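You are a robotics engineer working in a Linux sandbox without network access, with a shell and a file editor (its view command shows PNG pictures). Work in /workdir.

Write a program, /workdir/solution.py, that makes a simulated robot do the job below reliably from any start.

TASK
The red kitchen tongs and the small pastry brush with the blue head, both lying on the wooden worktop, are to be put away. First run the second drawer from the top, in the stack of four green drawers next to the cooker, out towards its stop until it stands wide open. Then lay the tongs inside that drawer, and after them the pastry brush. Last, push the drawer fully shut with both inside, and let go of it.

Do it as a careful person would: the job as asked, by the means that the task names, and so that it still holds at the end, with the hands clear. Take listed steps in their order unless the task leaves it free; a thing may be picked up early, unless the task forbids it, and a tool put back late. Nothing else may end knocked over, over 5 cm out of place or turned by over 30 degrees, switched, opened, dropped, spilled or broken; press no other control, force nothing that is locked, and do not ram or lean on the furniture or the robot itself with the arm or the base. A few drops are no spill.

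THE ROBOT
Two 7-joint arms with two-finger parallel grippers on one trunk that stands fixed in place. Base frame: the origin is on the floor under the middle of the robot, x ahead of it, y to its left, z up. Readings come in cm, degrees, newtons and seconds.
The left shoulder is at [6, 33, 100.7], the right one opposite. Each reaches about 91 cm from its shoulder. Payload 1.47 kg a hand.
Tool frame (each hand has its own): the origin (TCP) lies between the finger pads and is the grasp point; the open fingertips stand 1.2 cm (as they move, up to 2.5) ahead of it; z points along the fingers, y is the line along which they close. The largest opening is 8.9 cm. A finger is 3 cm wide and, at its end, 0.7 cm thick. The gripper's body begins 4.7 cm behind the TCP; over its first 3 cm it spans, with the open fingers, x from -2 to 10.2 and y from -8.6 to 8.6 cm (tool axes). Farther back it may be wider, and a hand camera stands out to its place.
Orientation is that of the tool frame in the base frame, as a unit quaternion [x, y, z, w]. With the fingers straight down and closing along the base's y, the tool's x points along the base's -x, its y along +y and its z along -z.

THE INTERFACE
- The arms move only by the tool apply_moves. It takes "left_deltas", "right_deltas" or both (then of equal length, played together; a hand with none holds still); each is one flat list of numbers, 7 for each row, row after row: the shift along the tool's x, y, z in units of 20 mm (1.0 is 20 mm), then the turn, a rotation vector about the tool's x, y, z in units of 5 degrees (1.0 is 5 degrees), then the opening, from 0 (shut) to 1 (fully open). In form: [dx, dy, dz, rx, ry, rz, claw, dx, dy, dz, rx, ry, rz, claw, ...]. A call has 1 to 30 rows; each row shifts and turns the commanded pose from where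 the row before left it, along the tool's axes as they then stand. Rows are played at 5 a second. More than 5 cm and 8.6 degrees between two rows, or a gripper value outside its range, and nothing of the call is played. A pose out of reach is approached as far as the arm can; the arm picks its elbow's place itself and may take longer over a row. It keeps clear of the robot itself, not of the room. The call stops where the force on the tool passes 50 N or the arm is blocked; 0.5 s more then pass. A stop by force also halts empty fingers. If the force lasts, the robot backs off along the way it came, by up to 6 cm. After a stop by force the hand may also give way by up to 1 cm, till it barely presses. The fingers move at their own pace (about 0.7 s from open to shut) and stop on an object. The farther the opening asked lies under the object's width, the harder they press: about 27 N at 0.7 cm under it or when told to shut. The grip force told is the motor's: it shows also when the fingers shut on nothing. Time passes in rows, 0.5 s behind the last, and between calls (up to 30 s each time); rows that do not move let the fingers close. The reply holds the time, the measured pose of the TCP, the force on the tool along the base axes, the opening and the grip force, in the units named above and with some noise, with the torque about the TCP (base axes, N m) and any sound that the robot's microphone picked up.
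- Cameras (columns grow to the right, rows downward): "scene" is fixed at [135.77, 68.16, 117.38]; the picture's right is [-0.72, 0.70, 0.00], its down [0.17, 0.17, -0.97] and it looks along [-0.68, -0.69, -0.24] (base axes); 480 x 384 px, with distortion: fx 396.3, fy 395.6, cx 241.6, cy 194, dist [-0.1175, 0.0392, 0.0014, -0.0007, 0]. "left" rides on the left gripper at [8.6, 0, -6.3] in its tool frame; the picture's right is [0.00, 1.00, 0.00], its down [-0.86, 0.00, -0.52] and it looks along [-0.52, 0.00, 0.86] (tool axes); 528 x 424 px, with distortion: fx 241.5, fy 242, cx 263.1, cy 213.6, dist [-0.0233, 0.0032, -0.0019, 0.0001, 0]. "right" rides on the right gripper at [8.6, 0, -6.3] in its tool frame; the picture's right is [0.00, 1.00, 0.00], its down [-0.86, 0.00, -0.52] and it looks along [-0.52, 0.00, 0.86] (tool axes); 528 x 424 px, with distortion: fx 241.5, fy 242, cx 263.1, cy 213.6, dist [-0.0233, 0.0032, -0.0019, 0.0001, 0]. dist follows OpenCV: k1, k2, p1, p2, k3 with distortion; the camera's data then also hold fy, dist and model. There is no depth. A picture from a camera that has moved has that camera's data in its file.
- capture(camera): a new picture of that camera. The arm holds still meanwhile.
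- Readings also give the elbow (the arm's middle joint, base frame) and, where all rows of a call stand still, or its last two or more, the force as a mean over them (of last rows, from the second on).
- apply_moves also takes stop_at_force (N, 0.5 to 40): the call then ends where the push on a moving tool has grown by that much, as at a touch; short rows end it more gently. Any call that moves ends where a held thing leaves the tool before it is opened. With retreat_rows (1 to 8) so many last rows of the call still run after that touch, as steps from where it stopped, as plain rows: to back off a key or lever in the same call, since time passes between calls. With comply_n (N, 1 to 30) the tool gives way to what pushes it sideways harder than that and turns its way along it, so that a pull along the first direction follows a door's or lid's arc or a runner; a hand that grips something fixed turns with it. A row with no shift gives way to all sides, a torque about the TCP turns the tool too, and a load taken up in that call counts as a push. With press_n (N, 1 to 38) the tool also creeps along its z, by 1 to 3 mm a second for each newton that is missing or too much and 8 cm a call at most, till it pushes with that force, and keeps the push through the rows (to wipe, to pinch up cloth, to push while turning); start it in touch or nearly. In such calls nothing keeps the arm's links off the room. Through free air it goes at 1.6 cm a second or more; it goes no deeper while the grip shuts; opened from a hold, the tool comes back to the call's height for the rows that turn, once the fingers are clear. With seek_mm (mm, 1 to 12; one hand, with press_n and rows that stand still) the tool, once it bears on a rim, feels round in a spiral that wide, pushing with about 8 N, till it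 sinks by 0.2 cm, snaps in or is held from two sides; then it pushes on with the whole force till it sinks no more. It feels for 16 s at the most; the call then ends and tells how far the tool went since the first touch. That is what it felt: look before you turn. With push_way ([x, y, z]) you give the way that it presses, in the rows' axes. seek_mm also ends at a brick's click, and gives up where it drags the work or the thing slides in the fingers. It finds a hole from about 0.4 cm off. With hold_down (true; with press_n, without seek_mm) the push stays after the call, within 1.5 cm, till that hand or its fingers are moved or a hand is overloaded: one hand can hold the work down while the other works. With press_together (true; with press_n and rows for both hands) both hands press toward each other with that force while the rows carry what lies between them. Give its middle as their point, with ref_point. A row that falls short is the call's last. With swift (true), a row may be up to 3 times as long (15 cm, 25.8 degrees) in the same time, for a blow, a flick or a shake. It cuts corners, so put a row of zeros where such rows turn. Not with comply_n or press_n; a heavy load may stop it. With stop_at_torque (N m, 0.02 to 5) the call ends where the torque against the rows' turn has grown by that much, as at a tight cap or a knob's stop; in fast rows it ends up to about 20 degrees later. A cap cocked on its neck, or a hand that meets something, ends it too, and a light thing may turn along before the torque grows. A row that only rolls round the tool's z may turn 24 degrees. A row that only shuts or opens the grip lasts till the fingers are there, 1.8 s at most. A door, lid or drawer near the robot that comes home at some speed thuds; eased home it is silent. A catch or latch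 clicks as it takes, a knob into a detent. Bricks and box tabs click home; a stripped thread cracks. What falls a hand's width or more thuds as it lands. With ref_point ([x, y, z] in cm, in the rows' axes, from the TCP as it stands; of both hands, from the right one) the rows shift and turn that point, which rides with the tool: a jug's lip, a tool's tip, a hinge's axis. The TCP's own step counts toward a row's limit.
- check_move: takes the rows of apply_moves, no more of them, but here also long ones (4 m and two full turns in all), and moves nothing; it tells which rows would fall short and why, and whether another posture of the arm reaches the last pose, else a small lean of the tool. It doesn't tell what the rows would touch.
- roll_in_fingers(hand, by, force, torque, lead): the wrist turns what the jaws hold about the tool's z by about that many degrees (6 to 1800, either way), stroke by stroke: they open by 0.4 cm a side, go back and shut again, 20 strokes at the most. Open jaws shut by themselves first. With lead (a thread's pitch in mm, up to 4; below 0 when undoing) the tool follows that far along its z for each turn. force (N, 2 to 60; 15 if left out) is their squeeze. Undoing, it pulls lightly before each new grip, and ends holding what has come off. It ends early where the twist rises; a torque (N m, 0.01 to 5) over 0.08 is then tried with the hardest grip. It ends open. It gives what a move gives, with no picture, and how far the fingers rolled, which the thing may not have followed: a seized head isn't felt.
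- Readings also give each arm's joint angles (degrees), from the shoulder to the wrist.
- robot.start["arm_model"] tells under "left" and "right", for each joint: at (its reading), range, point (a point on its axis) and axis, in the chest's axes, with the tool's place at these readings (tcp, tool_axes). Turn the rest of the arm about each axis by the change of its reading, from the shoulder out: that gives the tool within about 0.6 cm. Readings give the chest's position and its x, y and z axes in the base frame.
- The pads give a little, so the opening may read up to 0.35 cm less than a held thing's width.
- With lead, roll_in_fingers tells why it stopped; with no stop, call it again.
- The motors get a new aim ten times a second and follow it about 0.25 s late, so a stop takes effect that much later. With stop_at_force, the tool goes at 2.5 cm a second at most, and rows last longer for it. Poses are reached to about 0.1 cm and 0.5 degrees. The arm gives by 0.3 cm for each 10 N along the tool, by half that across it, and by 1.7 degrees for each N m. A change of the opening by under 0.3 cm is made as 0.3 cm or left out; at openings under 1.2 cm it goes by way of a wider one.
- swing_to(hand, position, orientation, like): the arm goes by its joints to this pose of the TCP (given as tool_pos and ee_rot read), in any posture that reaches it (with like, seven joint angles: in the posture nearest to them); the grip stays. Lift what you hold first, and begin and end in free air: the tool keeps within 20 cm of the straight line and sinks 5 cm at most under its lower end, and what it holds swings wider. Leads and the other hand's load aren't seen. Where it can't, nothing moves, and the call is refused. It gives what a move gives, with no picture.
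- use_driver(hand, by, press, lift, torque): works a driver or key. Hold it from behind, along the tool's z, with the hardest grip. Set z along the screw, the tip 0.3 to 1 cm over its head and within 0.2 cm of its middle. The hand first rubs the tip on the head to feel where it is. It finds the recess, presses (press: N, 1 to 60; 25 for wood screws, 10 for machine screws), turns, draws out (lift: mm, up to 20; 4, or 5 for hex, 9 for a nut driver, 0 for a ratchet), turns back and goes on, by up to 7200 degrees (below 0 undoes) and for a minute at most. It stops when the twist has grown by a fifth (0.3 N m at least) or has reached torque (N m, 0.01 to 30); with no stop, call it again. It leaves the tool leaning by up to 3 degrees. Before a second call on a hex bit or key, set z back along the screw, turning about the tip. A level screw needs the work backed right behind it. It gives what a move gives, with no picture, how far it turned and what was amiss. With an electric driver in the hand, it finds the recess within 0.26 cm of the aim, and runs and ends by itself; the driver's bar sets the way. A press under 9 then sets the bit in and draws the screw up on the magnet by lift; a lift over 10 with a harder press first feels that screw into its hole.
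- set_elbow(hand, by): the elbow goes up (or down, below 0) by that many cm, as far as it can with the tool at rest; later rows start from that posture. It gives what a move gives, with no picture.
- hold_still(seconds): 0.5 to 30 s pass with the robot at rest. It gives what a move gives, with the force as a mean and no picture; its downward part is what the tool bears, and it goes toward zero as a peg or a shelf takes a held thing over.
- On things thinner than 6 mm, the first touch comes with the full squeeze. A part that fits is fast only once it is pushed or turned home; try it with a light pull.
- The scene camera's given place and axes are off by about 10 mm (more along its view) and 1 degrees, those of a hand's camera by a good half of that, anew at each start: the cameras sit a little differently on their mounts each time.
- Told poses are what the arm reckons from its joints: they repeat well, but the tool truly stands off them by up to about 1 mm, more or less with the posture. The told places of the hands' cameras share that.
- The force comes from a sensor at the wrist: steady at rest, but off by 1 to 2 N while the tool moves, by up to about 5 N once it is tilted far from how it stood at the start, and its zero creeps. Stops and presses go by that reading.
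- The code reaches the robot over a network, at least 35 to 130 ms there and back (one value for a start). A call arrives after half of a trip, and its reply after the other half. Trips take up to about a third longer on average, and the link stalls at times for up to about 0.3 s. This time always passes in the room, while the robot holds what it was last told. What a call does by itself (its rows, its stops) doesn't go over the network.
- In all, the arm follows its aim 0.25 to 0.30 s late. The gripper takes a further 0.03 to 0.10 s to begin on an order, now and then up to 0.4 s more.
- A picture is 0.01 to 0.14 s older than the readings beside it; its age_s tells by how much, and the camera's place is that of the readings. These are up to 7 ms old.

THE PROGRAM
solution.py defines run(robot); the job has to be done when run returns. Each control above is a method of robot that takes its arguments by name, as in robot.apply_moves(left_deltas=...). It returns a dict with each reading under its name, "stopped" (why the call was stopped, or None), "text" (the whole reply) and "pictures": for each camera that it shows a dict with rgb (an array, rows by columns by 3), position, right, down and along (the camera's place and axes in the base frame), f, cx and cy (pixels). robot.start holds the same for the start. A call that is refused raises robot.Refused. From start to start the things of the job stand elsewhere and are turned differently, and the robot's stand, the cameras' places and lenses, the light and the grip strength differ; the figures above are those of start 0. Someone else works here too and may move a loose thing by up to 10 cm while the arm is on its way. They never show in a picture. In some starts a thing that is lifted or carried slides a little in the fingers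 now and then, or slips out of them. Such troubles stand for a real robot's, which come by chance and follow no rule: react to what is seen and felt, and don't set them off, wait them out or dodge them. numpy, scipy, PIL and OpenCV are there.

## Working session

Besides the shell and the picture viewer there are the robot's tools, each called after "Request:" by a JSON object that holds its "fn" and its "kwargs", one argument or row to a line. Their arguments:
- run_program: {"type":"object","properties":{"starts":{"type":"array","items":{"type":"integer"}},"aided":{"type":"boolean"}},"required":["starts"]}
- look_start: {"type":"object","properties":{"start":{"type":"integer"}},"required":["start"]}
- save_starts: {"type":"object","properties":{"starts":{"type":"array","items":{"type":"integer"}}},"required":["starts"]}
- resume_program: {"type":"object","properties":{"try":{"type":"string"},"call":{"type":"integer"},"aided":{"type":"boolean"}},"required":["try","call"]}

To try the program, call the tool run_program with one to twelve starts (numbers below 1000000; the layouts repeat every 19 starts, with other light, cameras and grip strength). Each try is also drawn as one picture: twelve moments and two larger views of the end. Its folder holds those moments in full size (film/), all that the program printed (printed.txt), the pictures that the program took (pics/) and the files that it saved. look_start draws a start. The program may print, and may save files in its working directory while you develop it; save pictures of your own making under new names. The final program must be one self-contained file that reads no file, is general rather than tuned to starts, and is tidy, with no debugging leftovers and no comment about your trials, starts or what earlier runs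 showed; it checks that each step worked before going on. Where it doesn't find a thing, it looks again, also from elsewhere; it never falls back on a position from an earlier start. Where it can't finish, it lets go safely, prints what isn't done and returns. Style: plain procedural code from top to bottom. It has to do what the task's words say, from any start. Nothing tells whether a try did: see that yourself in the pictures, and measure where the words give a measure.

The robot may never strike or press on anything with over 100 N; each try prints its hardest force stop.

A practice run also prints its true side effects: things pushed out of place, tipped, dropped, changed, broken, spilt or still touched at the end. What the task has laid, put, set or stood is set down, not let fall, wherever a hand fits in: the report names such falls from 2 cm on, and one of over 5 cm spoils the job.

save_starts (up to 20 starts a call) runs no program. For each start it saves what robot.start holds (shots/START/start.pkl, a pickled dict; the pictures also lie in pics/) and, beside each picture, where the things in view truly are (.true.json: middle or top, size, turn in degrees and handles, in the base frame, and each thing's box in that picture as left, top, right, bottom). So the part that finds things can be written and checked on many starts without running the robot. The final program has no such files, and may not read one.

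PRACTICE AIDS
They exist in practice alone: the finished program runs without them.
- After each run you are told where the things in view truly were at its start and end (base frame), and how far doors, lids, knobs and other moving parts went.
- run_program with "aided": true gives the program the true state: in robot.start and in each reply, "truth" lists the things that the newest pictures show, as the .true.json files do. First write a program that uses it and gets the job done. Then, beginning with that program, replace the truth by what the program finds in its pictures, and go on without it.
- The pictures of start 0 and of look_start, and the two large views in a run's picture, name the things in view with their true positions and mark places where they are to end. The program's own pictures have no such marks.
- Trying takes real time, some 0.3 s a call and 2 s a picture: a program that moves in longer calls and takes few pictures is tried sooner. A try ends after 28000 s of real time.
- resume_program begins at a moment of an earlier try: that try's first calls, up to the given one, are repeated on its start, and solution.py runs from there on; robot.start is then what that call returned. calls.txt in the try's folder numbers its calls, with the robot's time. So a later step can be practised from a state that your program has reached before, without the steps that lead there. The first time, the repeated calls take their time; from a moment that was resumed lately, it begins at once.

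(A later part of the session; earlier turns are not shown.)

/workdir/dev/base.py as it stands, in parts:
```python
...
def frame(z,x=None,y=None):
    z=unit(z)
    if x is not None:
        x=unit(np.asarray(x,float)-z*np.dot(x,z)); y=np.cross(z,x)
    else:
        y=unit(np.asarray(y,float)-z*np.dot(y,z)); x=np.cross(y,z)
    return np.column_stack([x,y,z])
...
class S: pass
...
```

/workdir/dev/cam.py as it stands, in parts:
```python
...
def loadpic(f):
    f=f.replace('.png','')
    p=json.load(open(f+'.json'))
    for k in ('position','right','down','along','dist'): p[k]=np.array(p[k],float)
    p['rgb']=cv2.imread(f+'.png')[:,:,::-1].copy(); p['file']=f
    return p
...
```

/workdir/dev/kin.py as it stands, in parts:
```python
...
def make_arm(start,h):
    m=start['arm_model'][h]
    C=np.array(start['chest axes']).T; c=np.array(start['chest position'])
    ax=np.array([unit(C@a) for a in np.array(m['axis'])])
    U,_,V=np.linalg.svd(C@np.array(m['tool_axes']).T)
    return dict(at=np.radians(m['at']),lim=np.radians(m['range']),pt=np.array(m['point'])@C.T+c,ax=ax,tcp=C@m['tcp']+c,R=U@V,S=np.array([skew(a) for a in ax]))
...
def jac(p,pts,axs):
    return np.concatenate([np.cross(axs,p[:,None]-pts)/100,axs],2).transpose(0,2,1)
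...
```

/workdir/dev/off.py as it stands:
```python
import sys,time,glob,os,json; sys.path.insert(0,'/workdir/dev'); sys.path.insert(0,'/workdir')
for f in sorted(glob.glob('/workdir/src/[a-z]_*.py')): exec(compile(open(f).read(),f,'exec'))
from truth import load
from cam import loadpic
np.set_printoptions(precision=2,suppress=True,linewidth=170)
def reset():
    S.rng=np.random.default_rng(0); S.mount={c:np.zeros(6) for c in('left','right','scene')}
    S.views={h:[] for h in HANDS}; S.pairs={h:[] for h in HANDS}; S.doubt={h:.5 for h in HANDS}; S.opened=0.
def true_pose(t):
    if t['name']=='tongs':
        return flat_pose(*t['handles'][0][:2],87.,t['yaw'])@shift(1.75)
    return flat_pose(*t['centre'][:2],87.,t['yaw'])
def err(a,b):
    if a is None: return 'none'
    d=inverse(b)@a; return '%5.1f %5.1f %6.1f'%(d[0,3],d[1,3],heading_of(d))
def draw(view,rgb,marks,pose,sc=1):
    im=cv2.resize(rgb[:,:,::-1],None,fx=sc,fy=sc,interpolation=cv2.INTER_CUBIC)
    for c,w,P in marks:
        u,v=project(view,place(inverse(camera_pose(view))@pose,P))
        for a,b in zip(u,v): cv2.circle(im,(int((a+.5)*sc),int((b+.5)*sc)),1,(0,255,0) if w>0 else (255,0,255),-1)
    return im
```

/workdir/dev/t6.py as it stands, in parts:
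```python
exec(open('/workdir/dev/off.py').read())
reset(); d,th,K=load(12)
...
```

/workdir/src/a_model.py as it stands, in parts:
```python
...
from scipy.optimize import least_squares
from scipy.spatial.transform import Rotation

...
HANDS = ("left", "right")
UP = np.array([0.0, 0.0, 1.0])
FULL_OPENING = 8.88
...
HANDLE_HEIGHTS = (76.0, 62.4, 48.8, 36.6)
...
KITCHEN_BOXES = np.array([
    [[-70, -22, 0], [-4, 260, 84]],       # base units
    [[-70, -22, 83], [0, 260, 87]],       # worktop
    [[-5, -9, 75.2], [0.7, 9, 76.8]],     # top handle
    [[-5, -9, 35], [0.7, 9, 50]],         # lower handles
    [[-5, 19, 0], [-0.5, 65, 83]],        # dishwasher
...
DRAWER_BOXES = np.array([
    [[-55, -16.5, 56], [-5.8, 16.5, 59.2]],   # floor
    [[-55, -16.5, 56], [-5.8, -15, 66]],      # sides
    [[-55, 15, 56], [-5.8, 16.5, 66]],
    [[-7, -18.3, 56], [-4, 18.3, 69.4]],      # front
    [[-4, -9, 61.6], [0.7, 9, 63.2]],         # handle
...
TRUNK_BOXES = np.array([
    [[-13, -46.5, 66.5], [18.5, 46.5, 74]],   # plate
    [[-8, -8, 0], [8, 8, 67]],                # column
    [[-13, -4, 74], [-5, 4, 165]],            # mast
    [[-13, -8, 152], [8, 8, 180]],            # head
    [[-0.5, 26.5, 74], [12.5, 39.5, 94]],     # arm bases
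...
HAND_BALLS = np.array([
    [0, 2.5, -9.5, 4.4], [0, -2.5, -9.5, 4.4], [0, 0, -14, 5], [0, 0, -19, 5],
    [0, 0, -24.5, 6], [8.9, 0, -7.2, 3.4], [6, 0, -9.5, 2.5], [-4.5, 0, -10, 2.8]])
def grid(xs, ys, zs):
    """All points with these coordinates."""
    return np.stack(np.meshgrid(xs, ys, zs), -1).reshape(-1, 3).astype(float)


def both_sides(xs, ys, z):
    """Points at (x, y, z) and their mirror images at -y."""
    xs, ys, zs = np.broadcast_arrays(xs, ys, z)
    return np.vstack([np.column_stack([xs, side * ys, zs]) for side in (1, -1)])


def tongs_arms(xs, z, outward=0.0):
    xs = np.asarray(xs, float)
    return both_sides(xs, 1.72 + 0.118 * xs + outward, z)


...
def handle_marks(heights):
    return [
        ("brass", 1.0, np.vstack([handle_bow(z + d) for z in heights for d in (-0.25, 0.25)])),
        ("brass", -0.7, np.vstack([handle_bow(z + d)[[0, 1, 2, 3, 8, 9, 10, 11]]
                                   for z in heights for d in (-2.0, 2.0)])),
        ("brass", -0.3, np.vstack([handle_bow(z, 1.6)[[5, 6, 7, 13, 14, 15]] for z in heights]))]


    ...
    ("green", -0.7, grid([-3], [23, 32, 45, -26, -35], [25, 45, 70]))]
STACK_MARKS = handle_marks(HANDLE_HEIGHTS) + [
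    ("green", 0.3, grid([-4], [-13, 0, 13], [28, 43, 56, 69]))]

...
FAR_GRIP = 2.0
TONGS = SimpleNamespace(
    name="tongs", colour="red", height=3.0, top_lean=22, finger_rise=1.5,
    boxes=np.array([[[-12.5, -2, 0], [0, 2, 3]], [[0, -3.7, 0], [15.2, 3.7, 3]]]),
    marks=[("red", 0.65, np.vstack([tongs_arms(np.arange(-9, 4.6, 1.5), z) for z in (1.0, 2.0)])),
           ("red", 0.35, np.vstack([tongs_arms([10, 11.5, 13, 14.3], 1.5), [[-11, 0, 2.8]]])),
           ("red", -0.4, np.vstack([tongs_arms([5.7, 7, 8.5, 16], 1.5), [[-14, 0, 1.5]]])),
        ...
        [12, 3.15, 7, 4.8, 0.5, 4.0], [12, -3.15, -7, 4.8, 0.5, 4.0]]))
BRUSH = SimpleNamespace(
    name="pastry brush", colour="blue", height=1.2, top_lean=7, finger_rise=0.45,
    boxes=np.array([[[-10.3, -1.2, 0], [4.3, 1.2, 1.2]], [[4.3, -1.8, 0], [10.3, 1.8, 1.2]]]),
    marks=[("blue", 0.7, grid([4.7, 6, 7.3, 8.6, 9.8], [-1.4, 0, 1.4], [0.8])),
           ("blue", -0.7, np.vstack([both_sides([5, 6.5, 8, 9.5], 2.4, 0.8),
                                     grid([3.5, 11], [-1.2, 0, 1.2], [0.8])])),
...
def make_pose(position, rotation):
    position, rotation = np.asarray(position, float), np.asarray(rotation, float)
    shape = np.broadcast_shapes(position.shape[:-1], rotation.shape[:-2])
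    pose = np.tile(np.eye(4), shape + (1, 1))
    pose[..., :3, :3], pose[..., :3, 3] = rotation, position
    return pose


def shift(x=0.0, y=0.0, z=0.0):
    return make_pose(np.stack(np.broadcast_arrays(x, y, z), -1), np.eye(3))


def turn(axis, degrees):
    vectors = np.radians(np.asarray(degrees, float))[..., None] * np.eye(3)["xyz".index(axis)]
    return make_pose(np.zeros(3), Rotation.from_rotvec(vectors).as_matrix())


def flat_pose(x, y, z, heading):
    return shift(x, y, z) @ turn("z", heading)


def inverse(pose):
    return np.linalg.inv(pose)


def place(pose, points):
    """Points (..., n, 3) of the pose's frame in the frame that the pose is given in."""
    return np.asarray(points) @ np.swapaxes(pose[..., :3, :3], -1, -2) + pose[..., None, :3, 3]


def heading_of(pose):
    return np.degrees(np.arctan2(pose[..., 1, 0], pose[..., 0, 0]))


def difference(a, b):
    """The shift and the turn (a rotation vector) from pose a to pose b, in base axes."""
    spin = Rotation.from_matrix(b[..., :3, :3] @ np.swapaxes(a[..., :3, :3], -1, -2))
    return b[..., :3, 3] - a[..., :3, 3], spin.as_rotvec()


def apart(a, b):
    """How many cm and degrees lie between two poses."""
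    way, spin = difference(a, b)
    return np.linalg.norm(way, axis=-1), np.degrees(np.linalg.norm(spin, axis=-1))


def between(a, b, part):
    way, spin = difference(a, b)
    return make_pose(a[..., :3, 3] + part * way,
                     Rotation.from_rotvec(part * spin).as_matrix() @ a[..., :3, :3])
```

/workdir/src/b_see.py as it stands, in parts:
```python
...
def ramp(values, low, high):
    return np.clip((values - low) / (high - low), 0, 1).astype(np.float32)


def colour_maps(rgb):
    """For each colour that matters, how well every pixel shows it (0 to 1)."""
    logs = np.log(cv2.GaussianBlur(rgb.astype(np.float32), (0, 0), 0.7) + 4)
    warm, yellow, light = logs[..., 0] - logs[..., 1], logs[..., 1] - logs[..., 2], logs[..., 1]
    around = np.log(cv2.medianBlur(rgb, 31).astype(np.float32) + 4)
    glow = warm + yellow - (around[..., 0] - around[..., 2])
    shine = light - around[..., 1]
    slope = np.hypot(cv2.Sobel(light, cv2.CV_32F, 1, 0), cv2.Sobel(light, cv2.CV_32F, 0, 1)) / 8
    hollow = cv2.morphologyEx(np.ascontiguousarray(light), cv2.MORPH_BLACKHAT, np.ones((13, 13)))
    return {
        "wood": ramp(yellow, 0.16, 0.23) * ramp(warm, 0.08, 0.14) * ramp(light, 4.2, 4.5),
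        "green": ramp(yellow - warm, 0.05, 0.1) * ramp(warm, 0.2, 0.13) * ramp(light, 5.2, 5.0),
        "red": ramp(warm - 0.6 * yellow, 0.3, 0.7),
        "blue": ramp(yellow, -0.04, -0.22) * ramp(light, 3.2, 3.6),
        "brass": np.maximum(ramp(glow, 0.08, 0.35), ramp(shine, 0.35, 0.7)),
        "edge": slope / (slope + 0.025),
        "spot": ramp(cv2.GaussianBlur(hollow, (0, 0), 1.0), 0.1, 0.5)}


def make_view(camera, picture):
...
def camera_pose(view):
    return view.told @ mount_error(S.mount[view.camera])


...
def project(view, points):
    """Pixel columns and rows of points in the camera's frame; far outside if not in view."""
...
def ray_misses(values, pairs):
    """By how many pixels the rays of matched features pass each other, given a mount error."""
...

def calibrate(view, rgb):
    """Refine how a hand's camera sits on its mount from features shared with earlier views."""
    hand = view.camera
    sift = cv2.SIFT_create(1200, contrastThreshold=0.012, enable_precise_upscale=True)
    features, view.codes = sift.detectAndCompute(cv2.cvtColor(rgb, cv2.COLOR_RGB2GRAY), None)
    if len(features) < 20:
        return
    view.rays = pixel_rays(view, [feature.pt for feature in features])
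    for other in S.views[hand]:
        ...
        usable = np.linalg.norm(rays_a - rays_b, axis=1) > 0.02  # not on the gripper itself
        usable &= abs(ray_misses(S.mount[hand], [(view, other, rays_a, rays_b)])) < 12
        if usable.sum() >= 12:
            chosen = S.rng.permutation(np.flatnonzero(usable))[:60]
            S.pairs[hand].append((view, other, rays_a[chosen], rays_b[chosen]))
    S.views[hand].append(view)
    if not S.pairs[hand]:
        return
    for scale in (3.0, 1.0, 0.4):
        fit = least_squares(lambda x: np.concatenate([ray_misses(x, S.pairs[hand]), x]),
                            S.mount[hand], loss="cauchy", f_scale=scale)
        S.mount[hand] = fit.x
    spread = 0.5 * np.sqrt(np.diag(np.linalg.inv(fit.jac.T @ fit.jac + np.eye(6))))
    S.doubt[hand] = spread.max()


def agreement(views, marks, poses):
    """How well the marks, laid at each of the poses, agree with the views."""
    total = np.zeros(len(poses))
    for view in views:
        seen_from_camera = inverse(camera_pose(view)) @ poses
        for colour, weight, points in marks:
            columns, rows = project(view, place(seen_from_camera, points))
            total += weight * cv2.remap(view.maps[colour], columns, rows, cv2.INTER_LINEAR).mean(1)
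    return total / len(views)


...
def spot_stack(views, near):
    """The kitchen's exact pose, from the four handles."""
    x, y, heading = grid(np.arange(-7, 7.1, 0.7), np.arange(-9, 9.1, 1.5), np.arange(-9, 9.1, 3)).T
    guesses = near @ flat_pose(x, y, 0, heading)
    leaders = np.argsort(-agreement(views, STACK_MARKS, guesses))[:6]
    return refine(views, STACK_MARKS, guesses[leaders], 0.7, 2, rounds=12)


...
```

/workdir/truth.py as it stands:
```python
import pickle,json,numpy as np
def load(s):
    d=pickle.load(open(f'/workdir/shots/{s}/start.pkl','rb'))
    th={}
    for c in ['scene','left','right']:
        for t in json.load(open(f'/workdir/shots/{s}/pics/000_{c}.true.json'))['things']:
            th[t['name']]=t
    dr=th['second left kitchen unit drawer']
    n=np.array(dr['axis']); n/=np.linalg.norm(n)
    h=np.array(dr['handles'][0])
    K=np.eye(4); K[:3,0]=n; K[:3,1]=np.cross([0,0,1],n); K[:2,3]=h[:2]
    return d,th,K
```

View /workdir/v.jpg

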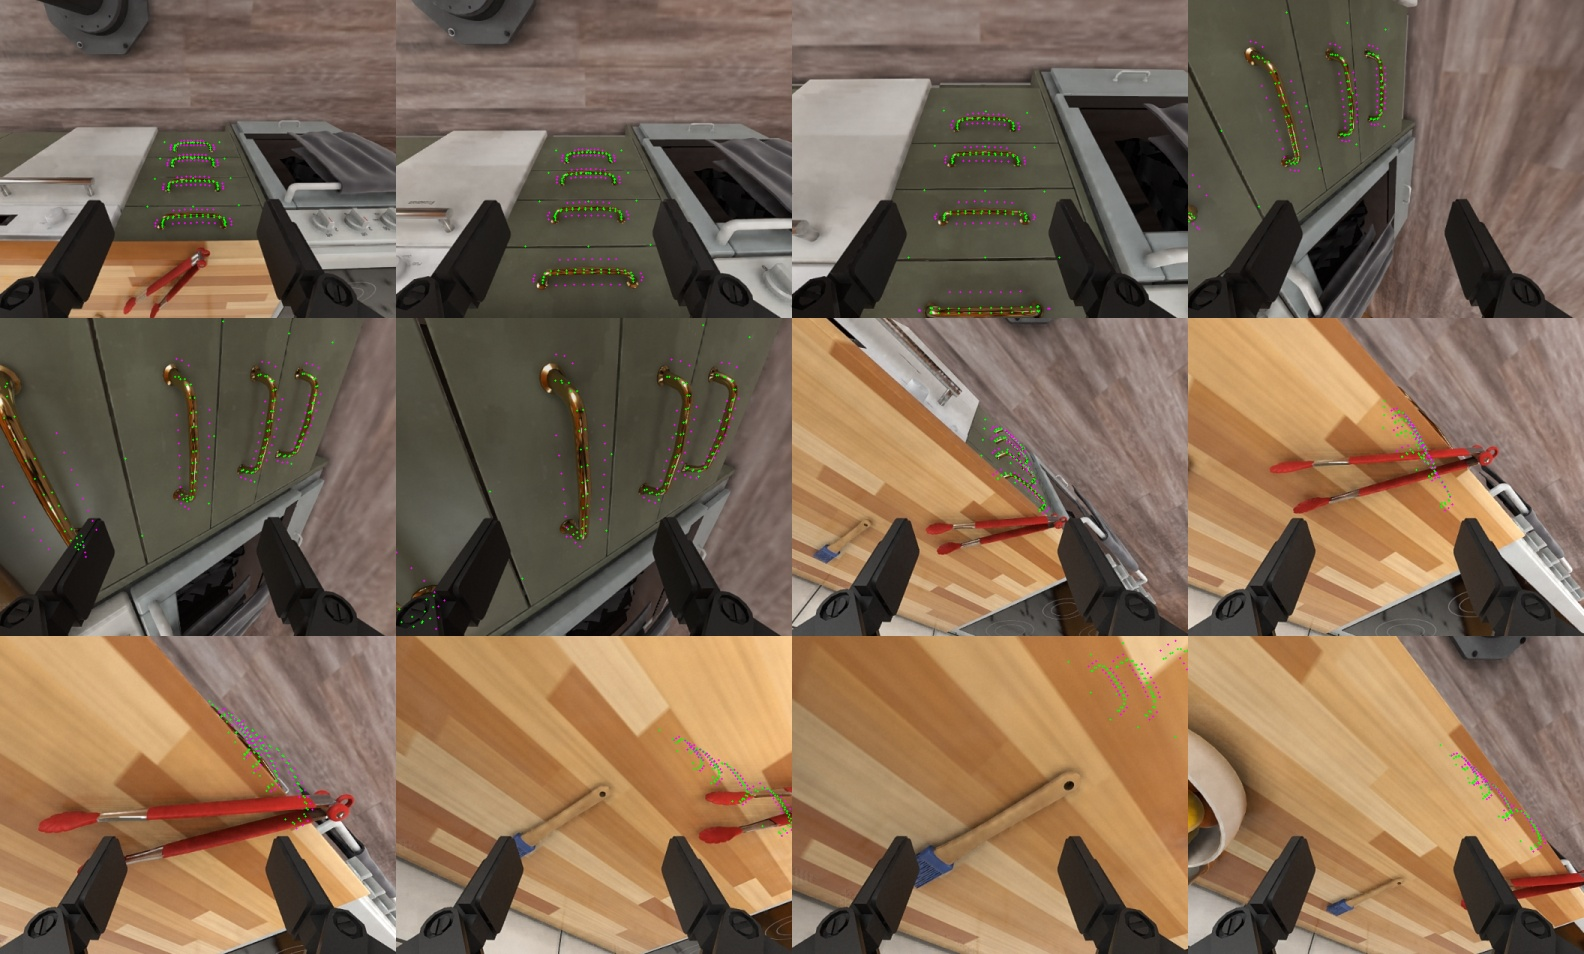

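```bash
cd /workdir && python - <<'E'
import re
s=open('src/b_see.py').read()
old=s[s.index("    for scale in (3.0, 1.0, 0.4):"):s.index("def agreement")]
new='''    for scale in (3.0, 1.0, 0.4):
        fit = least_squares(mount_misfit, S.mount[hand], args=(S.pairs[hand], scale))
        S.mount[hand] = fit.x
    S.doubt[hand] = 0.5 * np.sqrt(np.diag(np.linalg.inv(fit.jac.T @ fit.jac))).max()


'''
s=s.replace(old,new)
s=s.replace('''def calibrate(view, rgb):''','''def mount_misfit(values, pairs, scale):
    """Ray misses with little weight on false matches, and the size of the error itself."""
    misses = ray_misses(values, pairs)
    damped = np.sign(misses) * 0.4 * np.sqrt(np.log1p((misses / scale) ** 2))
    return np.concatenate([damped, values])


def calibrate(view, rgb):''')
open('src/b_see.py','w').write(s)
E
cat > dev/t7.py <<'E'
exec(open('/workdir/dev/off.py').read())
reset(); d,th,K=load(12)
views=[];pics=[]
for n in (0,17,19,21,24,26,28):
    p=loadpic(f'/workdir/runs/002_start12/pics/{n:03d}_left'); v=make_view('left',p); calibrate(v,p['rgb']); views.append(v); pics.append(p)
    print(n,S.mount['left'],S.doubt['left'])
for sel in ([1,2],[1,2,3],[2,3,4],[1,2,3,4,5,6]):
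    kk,sc=spot_stack([views[i] for i in sel],K@flat_pose(2,3,0,4)); print(sel,err(kk,K),sc)
ims=[]
sc=10
vs=np.arange(-30,30,1/sc); zs=np.arange(90,10,-1/sc)
P=np.stack(np.broadcast_arrays(-4.,vs[None,:],zs[:,None]),-1)
for i in (2,3,4):
    u,w=project(views[i],place(inverse(camera_pose(views[i]))@K,P))
    im=cv2.remap(pics[i]['rgb'][:,:,::-1].copy(),u,w,cv2.INTER_CUBIC); im=np.clip(im*1.8,0,255).astype(np.uint8)
    g=im[:,:,1].astype(float)
    prof=g[:,(abs(vs)>11)&(abs(vs)<16)].mean(1)
    from scipy.signal import find_peaks
    from scipy.ndimage import median_filter
    dd=median_filter(prof,31)-prof
    print('z gaps',[(round(zs[k],1),round(dd[k])) for k in find_peaks(dd,height=8,distance=10)[0]])
    prof=g[(zs>38)&(zs<68)].mean(0); dd=median_filter(prof,31)-prof
    print('v gaps',[(round(vs[k],1),round(dd[k])) for k in find_peaks(dd,height=8,distance=10)[0]])
    for z in range(10,91,10): cv2.putText(im,str(z),(0,int((90-z)*sc)),0,.5,(0,255,255),1); cv2.line(im,(0,int((90-z)*sc)),(15,int((90-z)*sc)),(0,255,255))
    ims.append(im)
cv2.imwrite('/workdir/v.jpg',np.hstack(ims))
E
python dev/t7.py
```

```text
0 [0. 0. 0. 0. 0. 0.] 0.5
17 [ 0.18  0.01  0.   -0.51  0.9   0.49] 0.46714945621206294
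19 [ 0.19  0.11  0.06 -0.43  0.92  0.47] 0.4408693469751072
21 [ 0.59  0.16  0.14 -0.4   0.77  0.31] 0.20811578645579096
24 [ 0.5   0.08  0.11 -0.42  0.84  0.34] 0.10443395566721424
26 [ 0.49  0.13  0.09 -0.4   0.86  0.28] 0.08028694750805393
28 [ 0.49  0.16  0.09 -0.38  0.86  0.27] 0.06962437646590103
[1, 2]  -0.3   0.3    0.9 1.1976116496516624
[1, 2, 3]  -0.3   0.2    0.2 1.1996530496689957
[2, 3, 4]  -0.4   0.0   -0.5 1.1426361835522887
[1, 2, 3, 4, 5, 6]  -0.2   0.1    0.2 1.056909365133227
z gaps [(np.float64(69.4), 59), (np.float64(55.8), 52), (np.float64(42.2), 19)]
v gaps [(np.float64(-29.8), 138), (np.float64(-21.6), 43), (np.float64(-19.2), 30), (np.float64(19.0), 14)]
z gaps [(np.float64(69.5), 40), (np.float64(55.8), 70), (np.float64(42.3), 50), (np.float64(14.0), 9), (np.float64(11.0), 15)]
v gaps [(np.float64(-29.7), 185), (np.float64(-21.6), 81), (np.float64(-19.3), 65), (np.float64(19.1), 11)]
z gaps [(np.float64(69.5), 35), (np.float64(55.8), 50), (np.float64(42.3), 42)]
v gaps [(np.float64(-22.3), 58), (np.float64(-19.4), 50), (np.float64(7.6), 8)]
```

View /workdir/v.jpg

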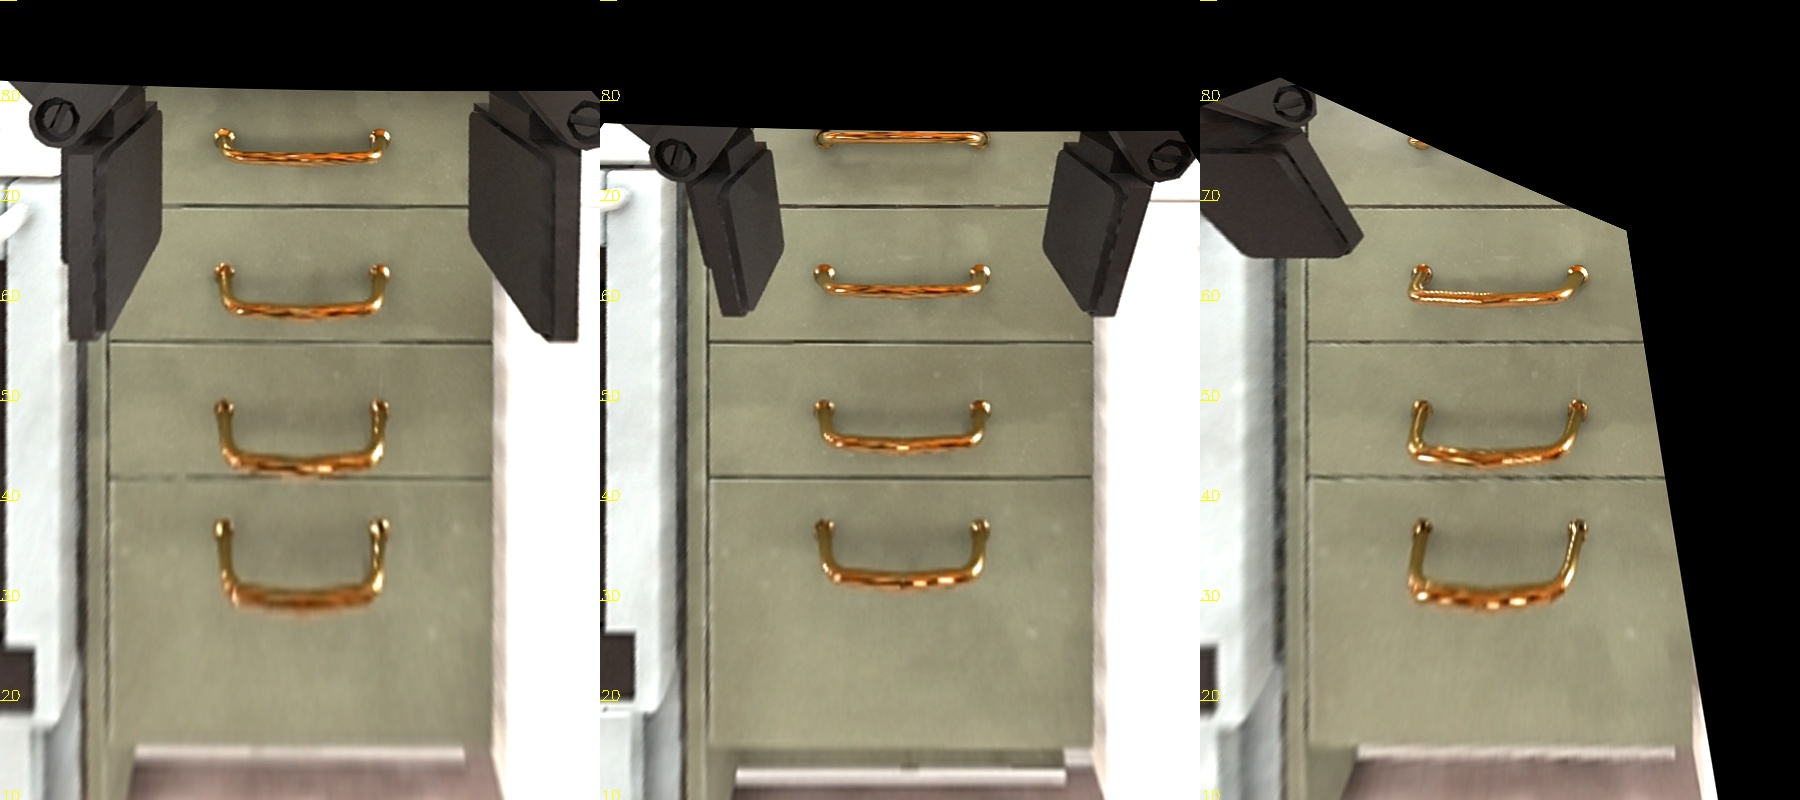

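```bash
cd /workdir && python - <<'E'
s=open('src/a_model.py').read()
s=s.replace("[[-7, -18.3, 56], [-4, 18.3, 69.4]],      # front","[[-7, -19.2, 56], [-4, 19.2, 69.4]],      # front")
s=s.replace('''STACK_MARKS = handle_marks(HANDLE_HEIGHTS) + [
''','''SEAMS = grid([-4], [-18, -15, -12, 12, 15, 18], [69.45, 55.8, 42.25])
STACK_MARKS = handle_marks(HANDLE_HEIGHTS) + [
    ("seam", 0.4, np.vstack([SEAMS, grid([-4], [-19.3], np.arange(30, 76, 9))])),
''')
s=s.replace("from scipy.spatial.transform import Rotation","from scipy.spatial import cKDTree\nfrom scipy.spatial.transform import Rotation")
old=s[s.index("TONGS = SimpleNamespace("):s.index('    marks=[("red", 0.65')]
s=s.replace(old,'''TONGS = SimpleNamespace(
    name="tongs", colour="red", height=3.0, top_lean=22, finger_gap=0.45,
    boxes=np.array([[[-12.5, -2, 0], [0, 2, 4.5]], [[0, -3.7, 0], [15.2, 3.7, 4.5]]]),
    outline=tongs_arms(np.linspace(-12.5, 15.2, 9), 0, 0.5),
''')
old=s[s.index("BRUSH = SimpleNamespace("):s.index('    marks=[("blue", 0.7')]
s=s.replace(old,'''BRUSH = SimpleNamespace(
    name="pastry brush", colour="blue", height=1.2, top_lean=7, finger_gap=0.2,
    boxes=np.array([[[-10.3, -1.2, 0], [4.3, 1.2, 2.7]], [[4.3, -1.8, 0], [10.3, 1.8, 2.7]]]),
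    outline=both_sides(np.linspace(-10.3, 10.3, 7), [0.9, 0.9, 0.9, 1, 1.8, 1.8, 1.8], 0),
''')
open('src/a_model.py','w').write(s)
s=open('src/b_see.py').read()
s=s.replace('''        "spot": ramp(''','''        "seam": ramp(cv2.GaussianBlur(hollow, (0, 0), 0.8), 0.04, 0.25),
        "spot": ramp(''')
s=s.replace("grid(np.arange(-7, 7.1, 0.7), np.arange(-9, 9.1, 1.5), np.arange(-9, 9.1, 3)).T","grid(np.arange(-12, 12, 0.7), np.arange(-15, 16, 1.5), np.arange(-15, 16, 3)).T")
open('src/b_see.py','w').write(s)
E
cat > src/c_plan.py <<'E'


# ---------------------------------------------------------------- planning

# The joint angles that plans keep within, well inside the arm's own ranges.
JOINTS_LOW = np.radians([-158, -95, -150, 36, -155, -60, -155])
JOINTS_HIGH = np.radians([158, 98, 150, 160, 155, 135, 155])
ARM_RADII = np.array([7.5, 7.5, 6, 8, 9.5, 7, 7, 10])
DOWN = turn("y", 180)
HANDLE = SimpleNamespace(name="handle")


def other(hand):
    return HANDS[hand == "left"]


def make_arm(start, hand):
    """The arm's joint axes, and a stock of postures from which to look for others."""
    model = start["arm_model"][hand]
    chest = make_pose(start["chest position"], np.transpose(start["chest axes"]))
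    axes = np.array(model["axis"]) @ chest[:3, :3].T
    tool_axes = Rotation.from_matrix(np.transpose(model["tool_axes"])).as_matrix()
    arm = SimpleNamespace(
        zero=np.radians(model["at"]), points=place(chest, model["point"]),
        axes=axes / np.linalg.norm(axes, axis=1, keepdims=True),
        tool=chest @ make_pose(model["tcp"], tool_axes))
    stock = S.rng.uniform(np.radians([-130, -60, -90, 40, -130, -20, 0]),
                          np.radians([130, 95, 90, 155, 130, 130, 0]), (60000, 7))
    poses = forward(arm, stock)[0]
    useful = (poses[:, 2, 2] < -0.2) & (poses[:, 0, 3] > 0)
    arm.stock, arm.stock_poses = stock[useful], poses[useful]
    arm.index = cKDTree(wrist_and_tip(arm.stock_poses))
    return arm


def wrist_and_tip(poses):
    return place(poses, [[0, 0, -24.7], [0, 0, 0]]).reshape(poses.shape[:-2] + (6,))


def forward(arm, joints):
    """Tool poses, and the points and axes of the joints, for rows of joint angles."""
    rotation, offset = np.tile(np.eye(3), (len(joints), 1, 1)), np.zeros((len(joints), 3))
    points, axes = [], []
    for point, axis, angles in zip(arm.points, arm.axes, (joints - arm.zero).T):
        points.append(rotation @ point + offset)
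        axes.append(rotation @ axis)
        rotation = rotation @ Rotation.from_rotvec(angles[:, None] * axis).as_matrix()
        offset = points[-1] - rotation @ point
    return make_pose(offset, rotation) @ arm.tool, np.stack(points, 1), np.stack(axes, 1)


def solve(arm, joints, goals, steps):
    """Bring the tool to the goals by the least joint motion; also tell where that worked."""
    for _ in range(steps):
        poses, points, axes = forward(arm, joints)
        way, spin = difference(poses, goals)
        effect = np.concatenate([np.cross(axes, poses[:, None, :3, 3] - points) / 100, axes], 2)
        wanted = np.concatenate([way / 100, spin], 1)[:, :, None]
        square = np.swapaxes(effect, 1, 2) @ effect + 2e-5 * np.eye(6)
        change = (effect @ np.linalg.solve(square, wanted))[:, :, 0]
        joints = joints + change / np.maximum(1, abs(change).max(1, keepdims=True) / 0.4)
    cm, degrees = apart(forward(arm, joints)[0], goals)
    allowed = ((joints > JOINTS_LOW) & (joints < JOINTS_HIGH)).all(1)
    return joints, allowed & (cm < 0.15) & (degrees < 0.5)


def first_guesses(arm, goals, count):
    """For each goal that many stock postures near it, with the last joint turned to suit."""
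    nearest = arm.index.query(wrist_and_tip(goals), count)[1]
    roll = heading_of(inverse(arm.stock_poses[nearest]) @ goals[:, None])
    joints = arm.stock[nearest]
    joints[..., 6] = np.radians(roll) * np.sign(arm.axes[6] @ arm.tool[:3, 2])
    return joints.reshape(-1, 7)


def within_reach(arm, poses):
    x, y, z = np.moveaxis(place(inverse(poses), arm.points[:1])[..., 0, :], -1, 0)
    return np.hypot(z + 24.7, np.hypot(x, y) - 7.6) < 64.4


def fingertips(opening):
    """The outer corners of the fingertips in the tool frame."""
    opening = np.asarray(opening, float)[..., None]
    ahead = np.sqrt(5.5 ** 2 - (opening / 2 - 0.894) ** 2) - 3.0
    across = (opening / 2 + 0.7) * [1, 1, -1, -1]
    return np.stack(np.broadcast_arrays([1.5, -1.5, 1.5, -1.5], across, ahead), -1)


def hand_balls(poses, opening):
    """Centres and radii of balls that cover the gripper but for its fingertips."""
    sides = np.array([1, -1, 1, -1])
    across = sides * (np.asarray(opening, float)[..., None] / 2 + [1.7, 1.7, 2, 2])
    knuckles = np.stack(np.broadcast_arrays(0, across, [-4, -4, -6.7, -6.7]), -1)
    centres = np.concatenate([place(poses, HAND_BALLS[:, :3]), place(poses, knuckles)], -2)
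    return centres, np.append(HAND_BALLS[:, 3], [1.7, 1.7, 2.2, 2.2])


def arm_balls(points, axes):
    """Centres of balls with ARM_RADII that cover the arm from the wrist to the shoulder."""
    shoulder, upper, elbow, wrist = np.moveaxis(points[:, 1:5], 1, 0)
    back = axes[:, 4] * np.sign(((elbow - wrist) * axes[:, 4]).sum(1))[:, None]
    return np.stack([wrist + cm * back for cm in (0, 7, 15, 24)]
                    + [elbow, (shoulder + 3 * upper) / 4, (shoulder + upper) / 2, shoulder], 1)


def all_balls(hand, joints):
    poses, points, axes = forward(S.arms[hand], joints[None])
    centres, radii = hand_balls(poses[0], FULL_OPENING)
    return np.vstack([centres, arm_balls(points, axes)[0]]), np.append(radii, ARM_RADII)


def box_distance(points, frame, boxes):
    """Distance from each point to the nearest of the boxes, which are given in that frame."""
    x, y, z = np.moveaxis(place(inverse(frame), points), -1, 0).astype(np.float32)
    nearest = np.inf
    for low, high in boxes.astype(np.float32):
        nearest = np.minimum(nearest, sum((values - np.clip(values, a, b)) ** 2
                                          for values, a, b in zip((x, y, z), low, high)))
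    return np.sqrt(nearest)


def ball_gaps(centres, radii, other_centres, other_radii):
    gaps = np.linalg.norm(centres[..., :, None, :] - other_centres[..., None, :, :], axis=-1)
    return (gaps - other_radii - np.reshape(radii, (-1, 1))).min((-1, -2))


def room(hand, centres, radii, opened, handled):
    """The least gap from these balls to all but the thing handled; the other arm is at rest."""
    furniture = [(S.kitchen, KITCHEN_BOXES), (S.kitchen @ shift(opened),
                 DRAWER_BOXES[:-1] if handled is HANDLE else DRAWER_BOXES)]
    things = [(thing.pose, thing.boxes) for thing in (TONGS, BRUSH)
              if thing.pose is not None and handled is not thing and handled is not HANDLE]
    gaps = [box_distance(centres, *solid) - S.vague for solid in furniture]
    gaps += [box_distance(centres, *solid) for solid in things + [(np.eye(4), TRUNK_BOXES)]]
    return np.minimum((np.min(gaps, 0) - radii).min(-1),
                      ball_gaps(centres, radii, *S.parked[other(hand)]) - 1)


def hand_room(hand, poses, opening, opened, handled=None, load=None):
    """The room round the gripper's body, and that round its fingertips and its load.

    Fingertips and load may bear on a support, so they count as a little higher than they are.
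    """
    tips = place(poses, fingertips(opening))
    if load is not None:
        tips = np.concatenate([tips, place(poses, load)], -2)
    return (room(hand, *hand_balls(poses, opening), opened, handled),
            room(hand, tips + 1.5 * UP, 0.0, opened, handled))


def arm_room(hand, joints, opened):
    """The tool poses, and the room round the arm and between the gripper and the upper arm."""
    poses, points, axes = forward(S.arms[hand], joints)
    centres = arm_balls(points, axes)
    folded = ball_gaps(*hand_balls(poses, FULL_OPENING), centres[:, -3:], ARM_RADII[-3:])
    return poses, np.minimum(room(hand, centres[:, :-2], ARM_RADII[:-2], opened, HANDLE), folded)


def strain(joints):
    """A cost that grows towards the ends of the joints' ranges and with a twisted arm."""
    spare = np.minimum(joints - JOINTS_LOW, JOINTS_HIGH - joints)
    return (np.clip(1 - spare / 0.4, 0, 1) ** 2).sum(-1) + 0.3 * joints[..., 2] ** 2


def follow_routes(hand, routes, opening, opened=None, handled=None, load=None, starts=None):
    """Work out how the arm would follow routes of tool poses, from the starts or any posture.

    Gives the numbers of the routes that it can follow (one for each way to do so), the
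    joint angles along them, and costs for strain and for want of room.
    """
    arm, count, length = S.arms[hand], len(routes), routes.shape[1]
    opened = np.broadcast_to(S.opened if opened is None else opened, length)
    opening = np.broadcast_to(opening, count)
    which = np.flatnonzero(within_reach(arm, routes).all(1))
    tightest = np.full(count, np.inf)
    for step in reversed(range(length)):
        body, tips = hand_room(hand, routes[which, step], opening[which], opened[step], handled,
                               None if load is None else load[which])
        tightest[which] = np.minimum(tightest[which], body)
        which = which[(body > 0.8) & (tips > 0.6)]
    if starts is not None:
        track = starts[which, None]
    elif len(which):
        track = first_guesses(arm, routes[which, 0], 8)[:, None]
        which = np.repeat(which, 8)
    tightest, worst = tightest[which], np.zeros(len(which))
    for step in range(length):
        if not len(which):
            return which, np.zeros((0, length, 7)), np.zeros(0)
        joints, good = solve(arm, track[:, -1], routes[which, step], 4 if step else 8)
        gap = arm_room(hand, joints, opened[step])[1]
        good &= (gap > 1.0) & ((abs(joints - track[:, -1]).max(1) < 0.5) | (step == 0))
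        track = np.concatenate([track, joints[:, None]], 1)[good]
        tightest, worst = np.minimum(tightest, gap)[good], np.maximum(worst, strain(joints))[good]
        which = which[good]
    return which, track[:, 1:], worst + 0.4 * np.clip(4 - tightest, 0, 4)


def travel_cost(hand, goals):
    return 0.15 * np.linalg.norm((goals - joints_of(hand)) * [2, 2, 1.5, 1.5, 1, 1, 0.7], axis=-1)


def best_route(hands, routes, costs, opening, opened=None, handled=None):
    """The cheapest way for one of the hands to follow one of the routes, or None."""
    ways = []
    for hand in hands:
        order = np.argsort(costs[hand])
        order = order[within_reach(S.arms[hand], routes[order]).all(1)]
        for first in range(0, len(order), 120):
            batch = order[first:first + 120]
            which, track, extra = follow_routes(hand, routes[batch], opening, opened, handled)
            if len(which):
                total = costs[hand][batch[which]] + extra + travel_cost(hand, track[:, 0])
                best = total.argmin()
                ways.append(SimpleNamespace(hand=hand, route=routes[batch[which[best]]],
                                            track=track[best], cost=total[best]))
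                break
    return min(ways, key=lambda way: way.cost, default=None)


def make_routes(corners, steps):
    """Routes of poses (route, step, 4, 4) through the corners, with so many steps a leg."""
    corners = np.broadcast_arrays(*corners)
    poses = [corners[0]]
    for a, b, count in zip(corners, corners[1:], steps):
        poses += [between(a, b, part / count) for part in range(1, count + 1)]
    return np.stack(poses, 1)


def free_path(hand, start, goal, opening):
    """Postures between which the arm can swing straight from start to goal, or None."""
    def clearance(joints):
        poses, gap = arm_room(hand, joints.reshape(-1, 7), S.opened)
        gaps = np.min([gap, *hand_room(hand, poses, opening, S.opened)], 0)
        return gaps.reshape(joints.shape[:-1])

    at_start, at_goal = clearance(np.array([start, goal])) - 0.5
    parts = np.linspace(0, 3, 43)
    blend = np.maximum(0, 1 - abs(parts[:, None] - np.arange(4)))
    for spread in (0, 0.15, 0.25, 0.35, 0.5, 0.5, 0.7, 0.7, 0.9, 0.9, 0.5, 0.7):
        count = 120 if spread else 1
        corners = np.tile(np.linspace(start, goal, 4), (count, 1, 1))
        detour = S.rng.normal(size=(count, 1, 7)) + 0.6 * S.rng.normal(size=(count, 2, 7))
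        if spread:
            corners[:, 1:3] = np.clip(corners[:, 1:3] + spread * detour, JOINTS_LOW, JOINTS_HIGH)
        paths = blend @ corners
        from_start, to_goal = (abs(paths - end)[..., :6].max(-1) for end in (start, goal))
        needed = np.minimum(4, np.minimum(at_start + 6 * from_start, at_goal + 6 * to_goal))
        clear = (clearance(paths) >= needed).all(1)
        if clear.any():
            lengths = np.linalg.norm(np.diff(corners, axis=1), axis=2).sum(1)
            return corners[np.where(clear, lengths, np.inf).argmin()] if spread else [start, goal]
    return None
E
```

```text
(no output)
```

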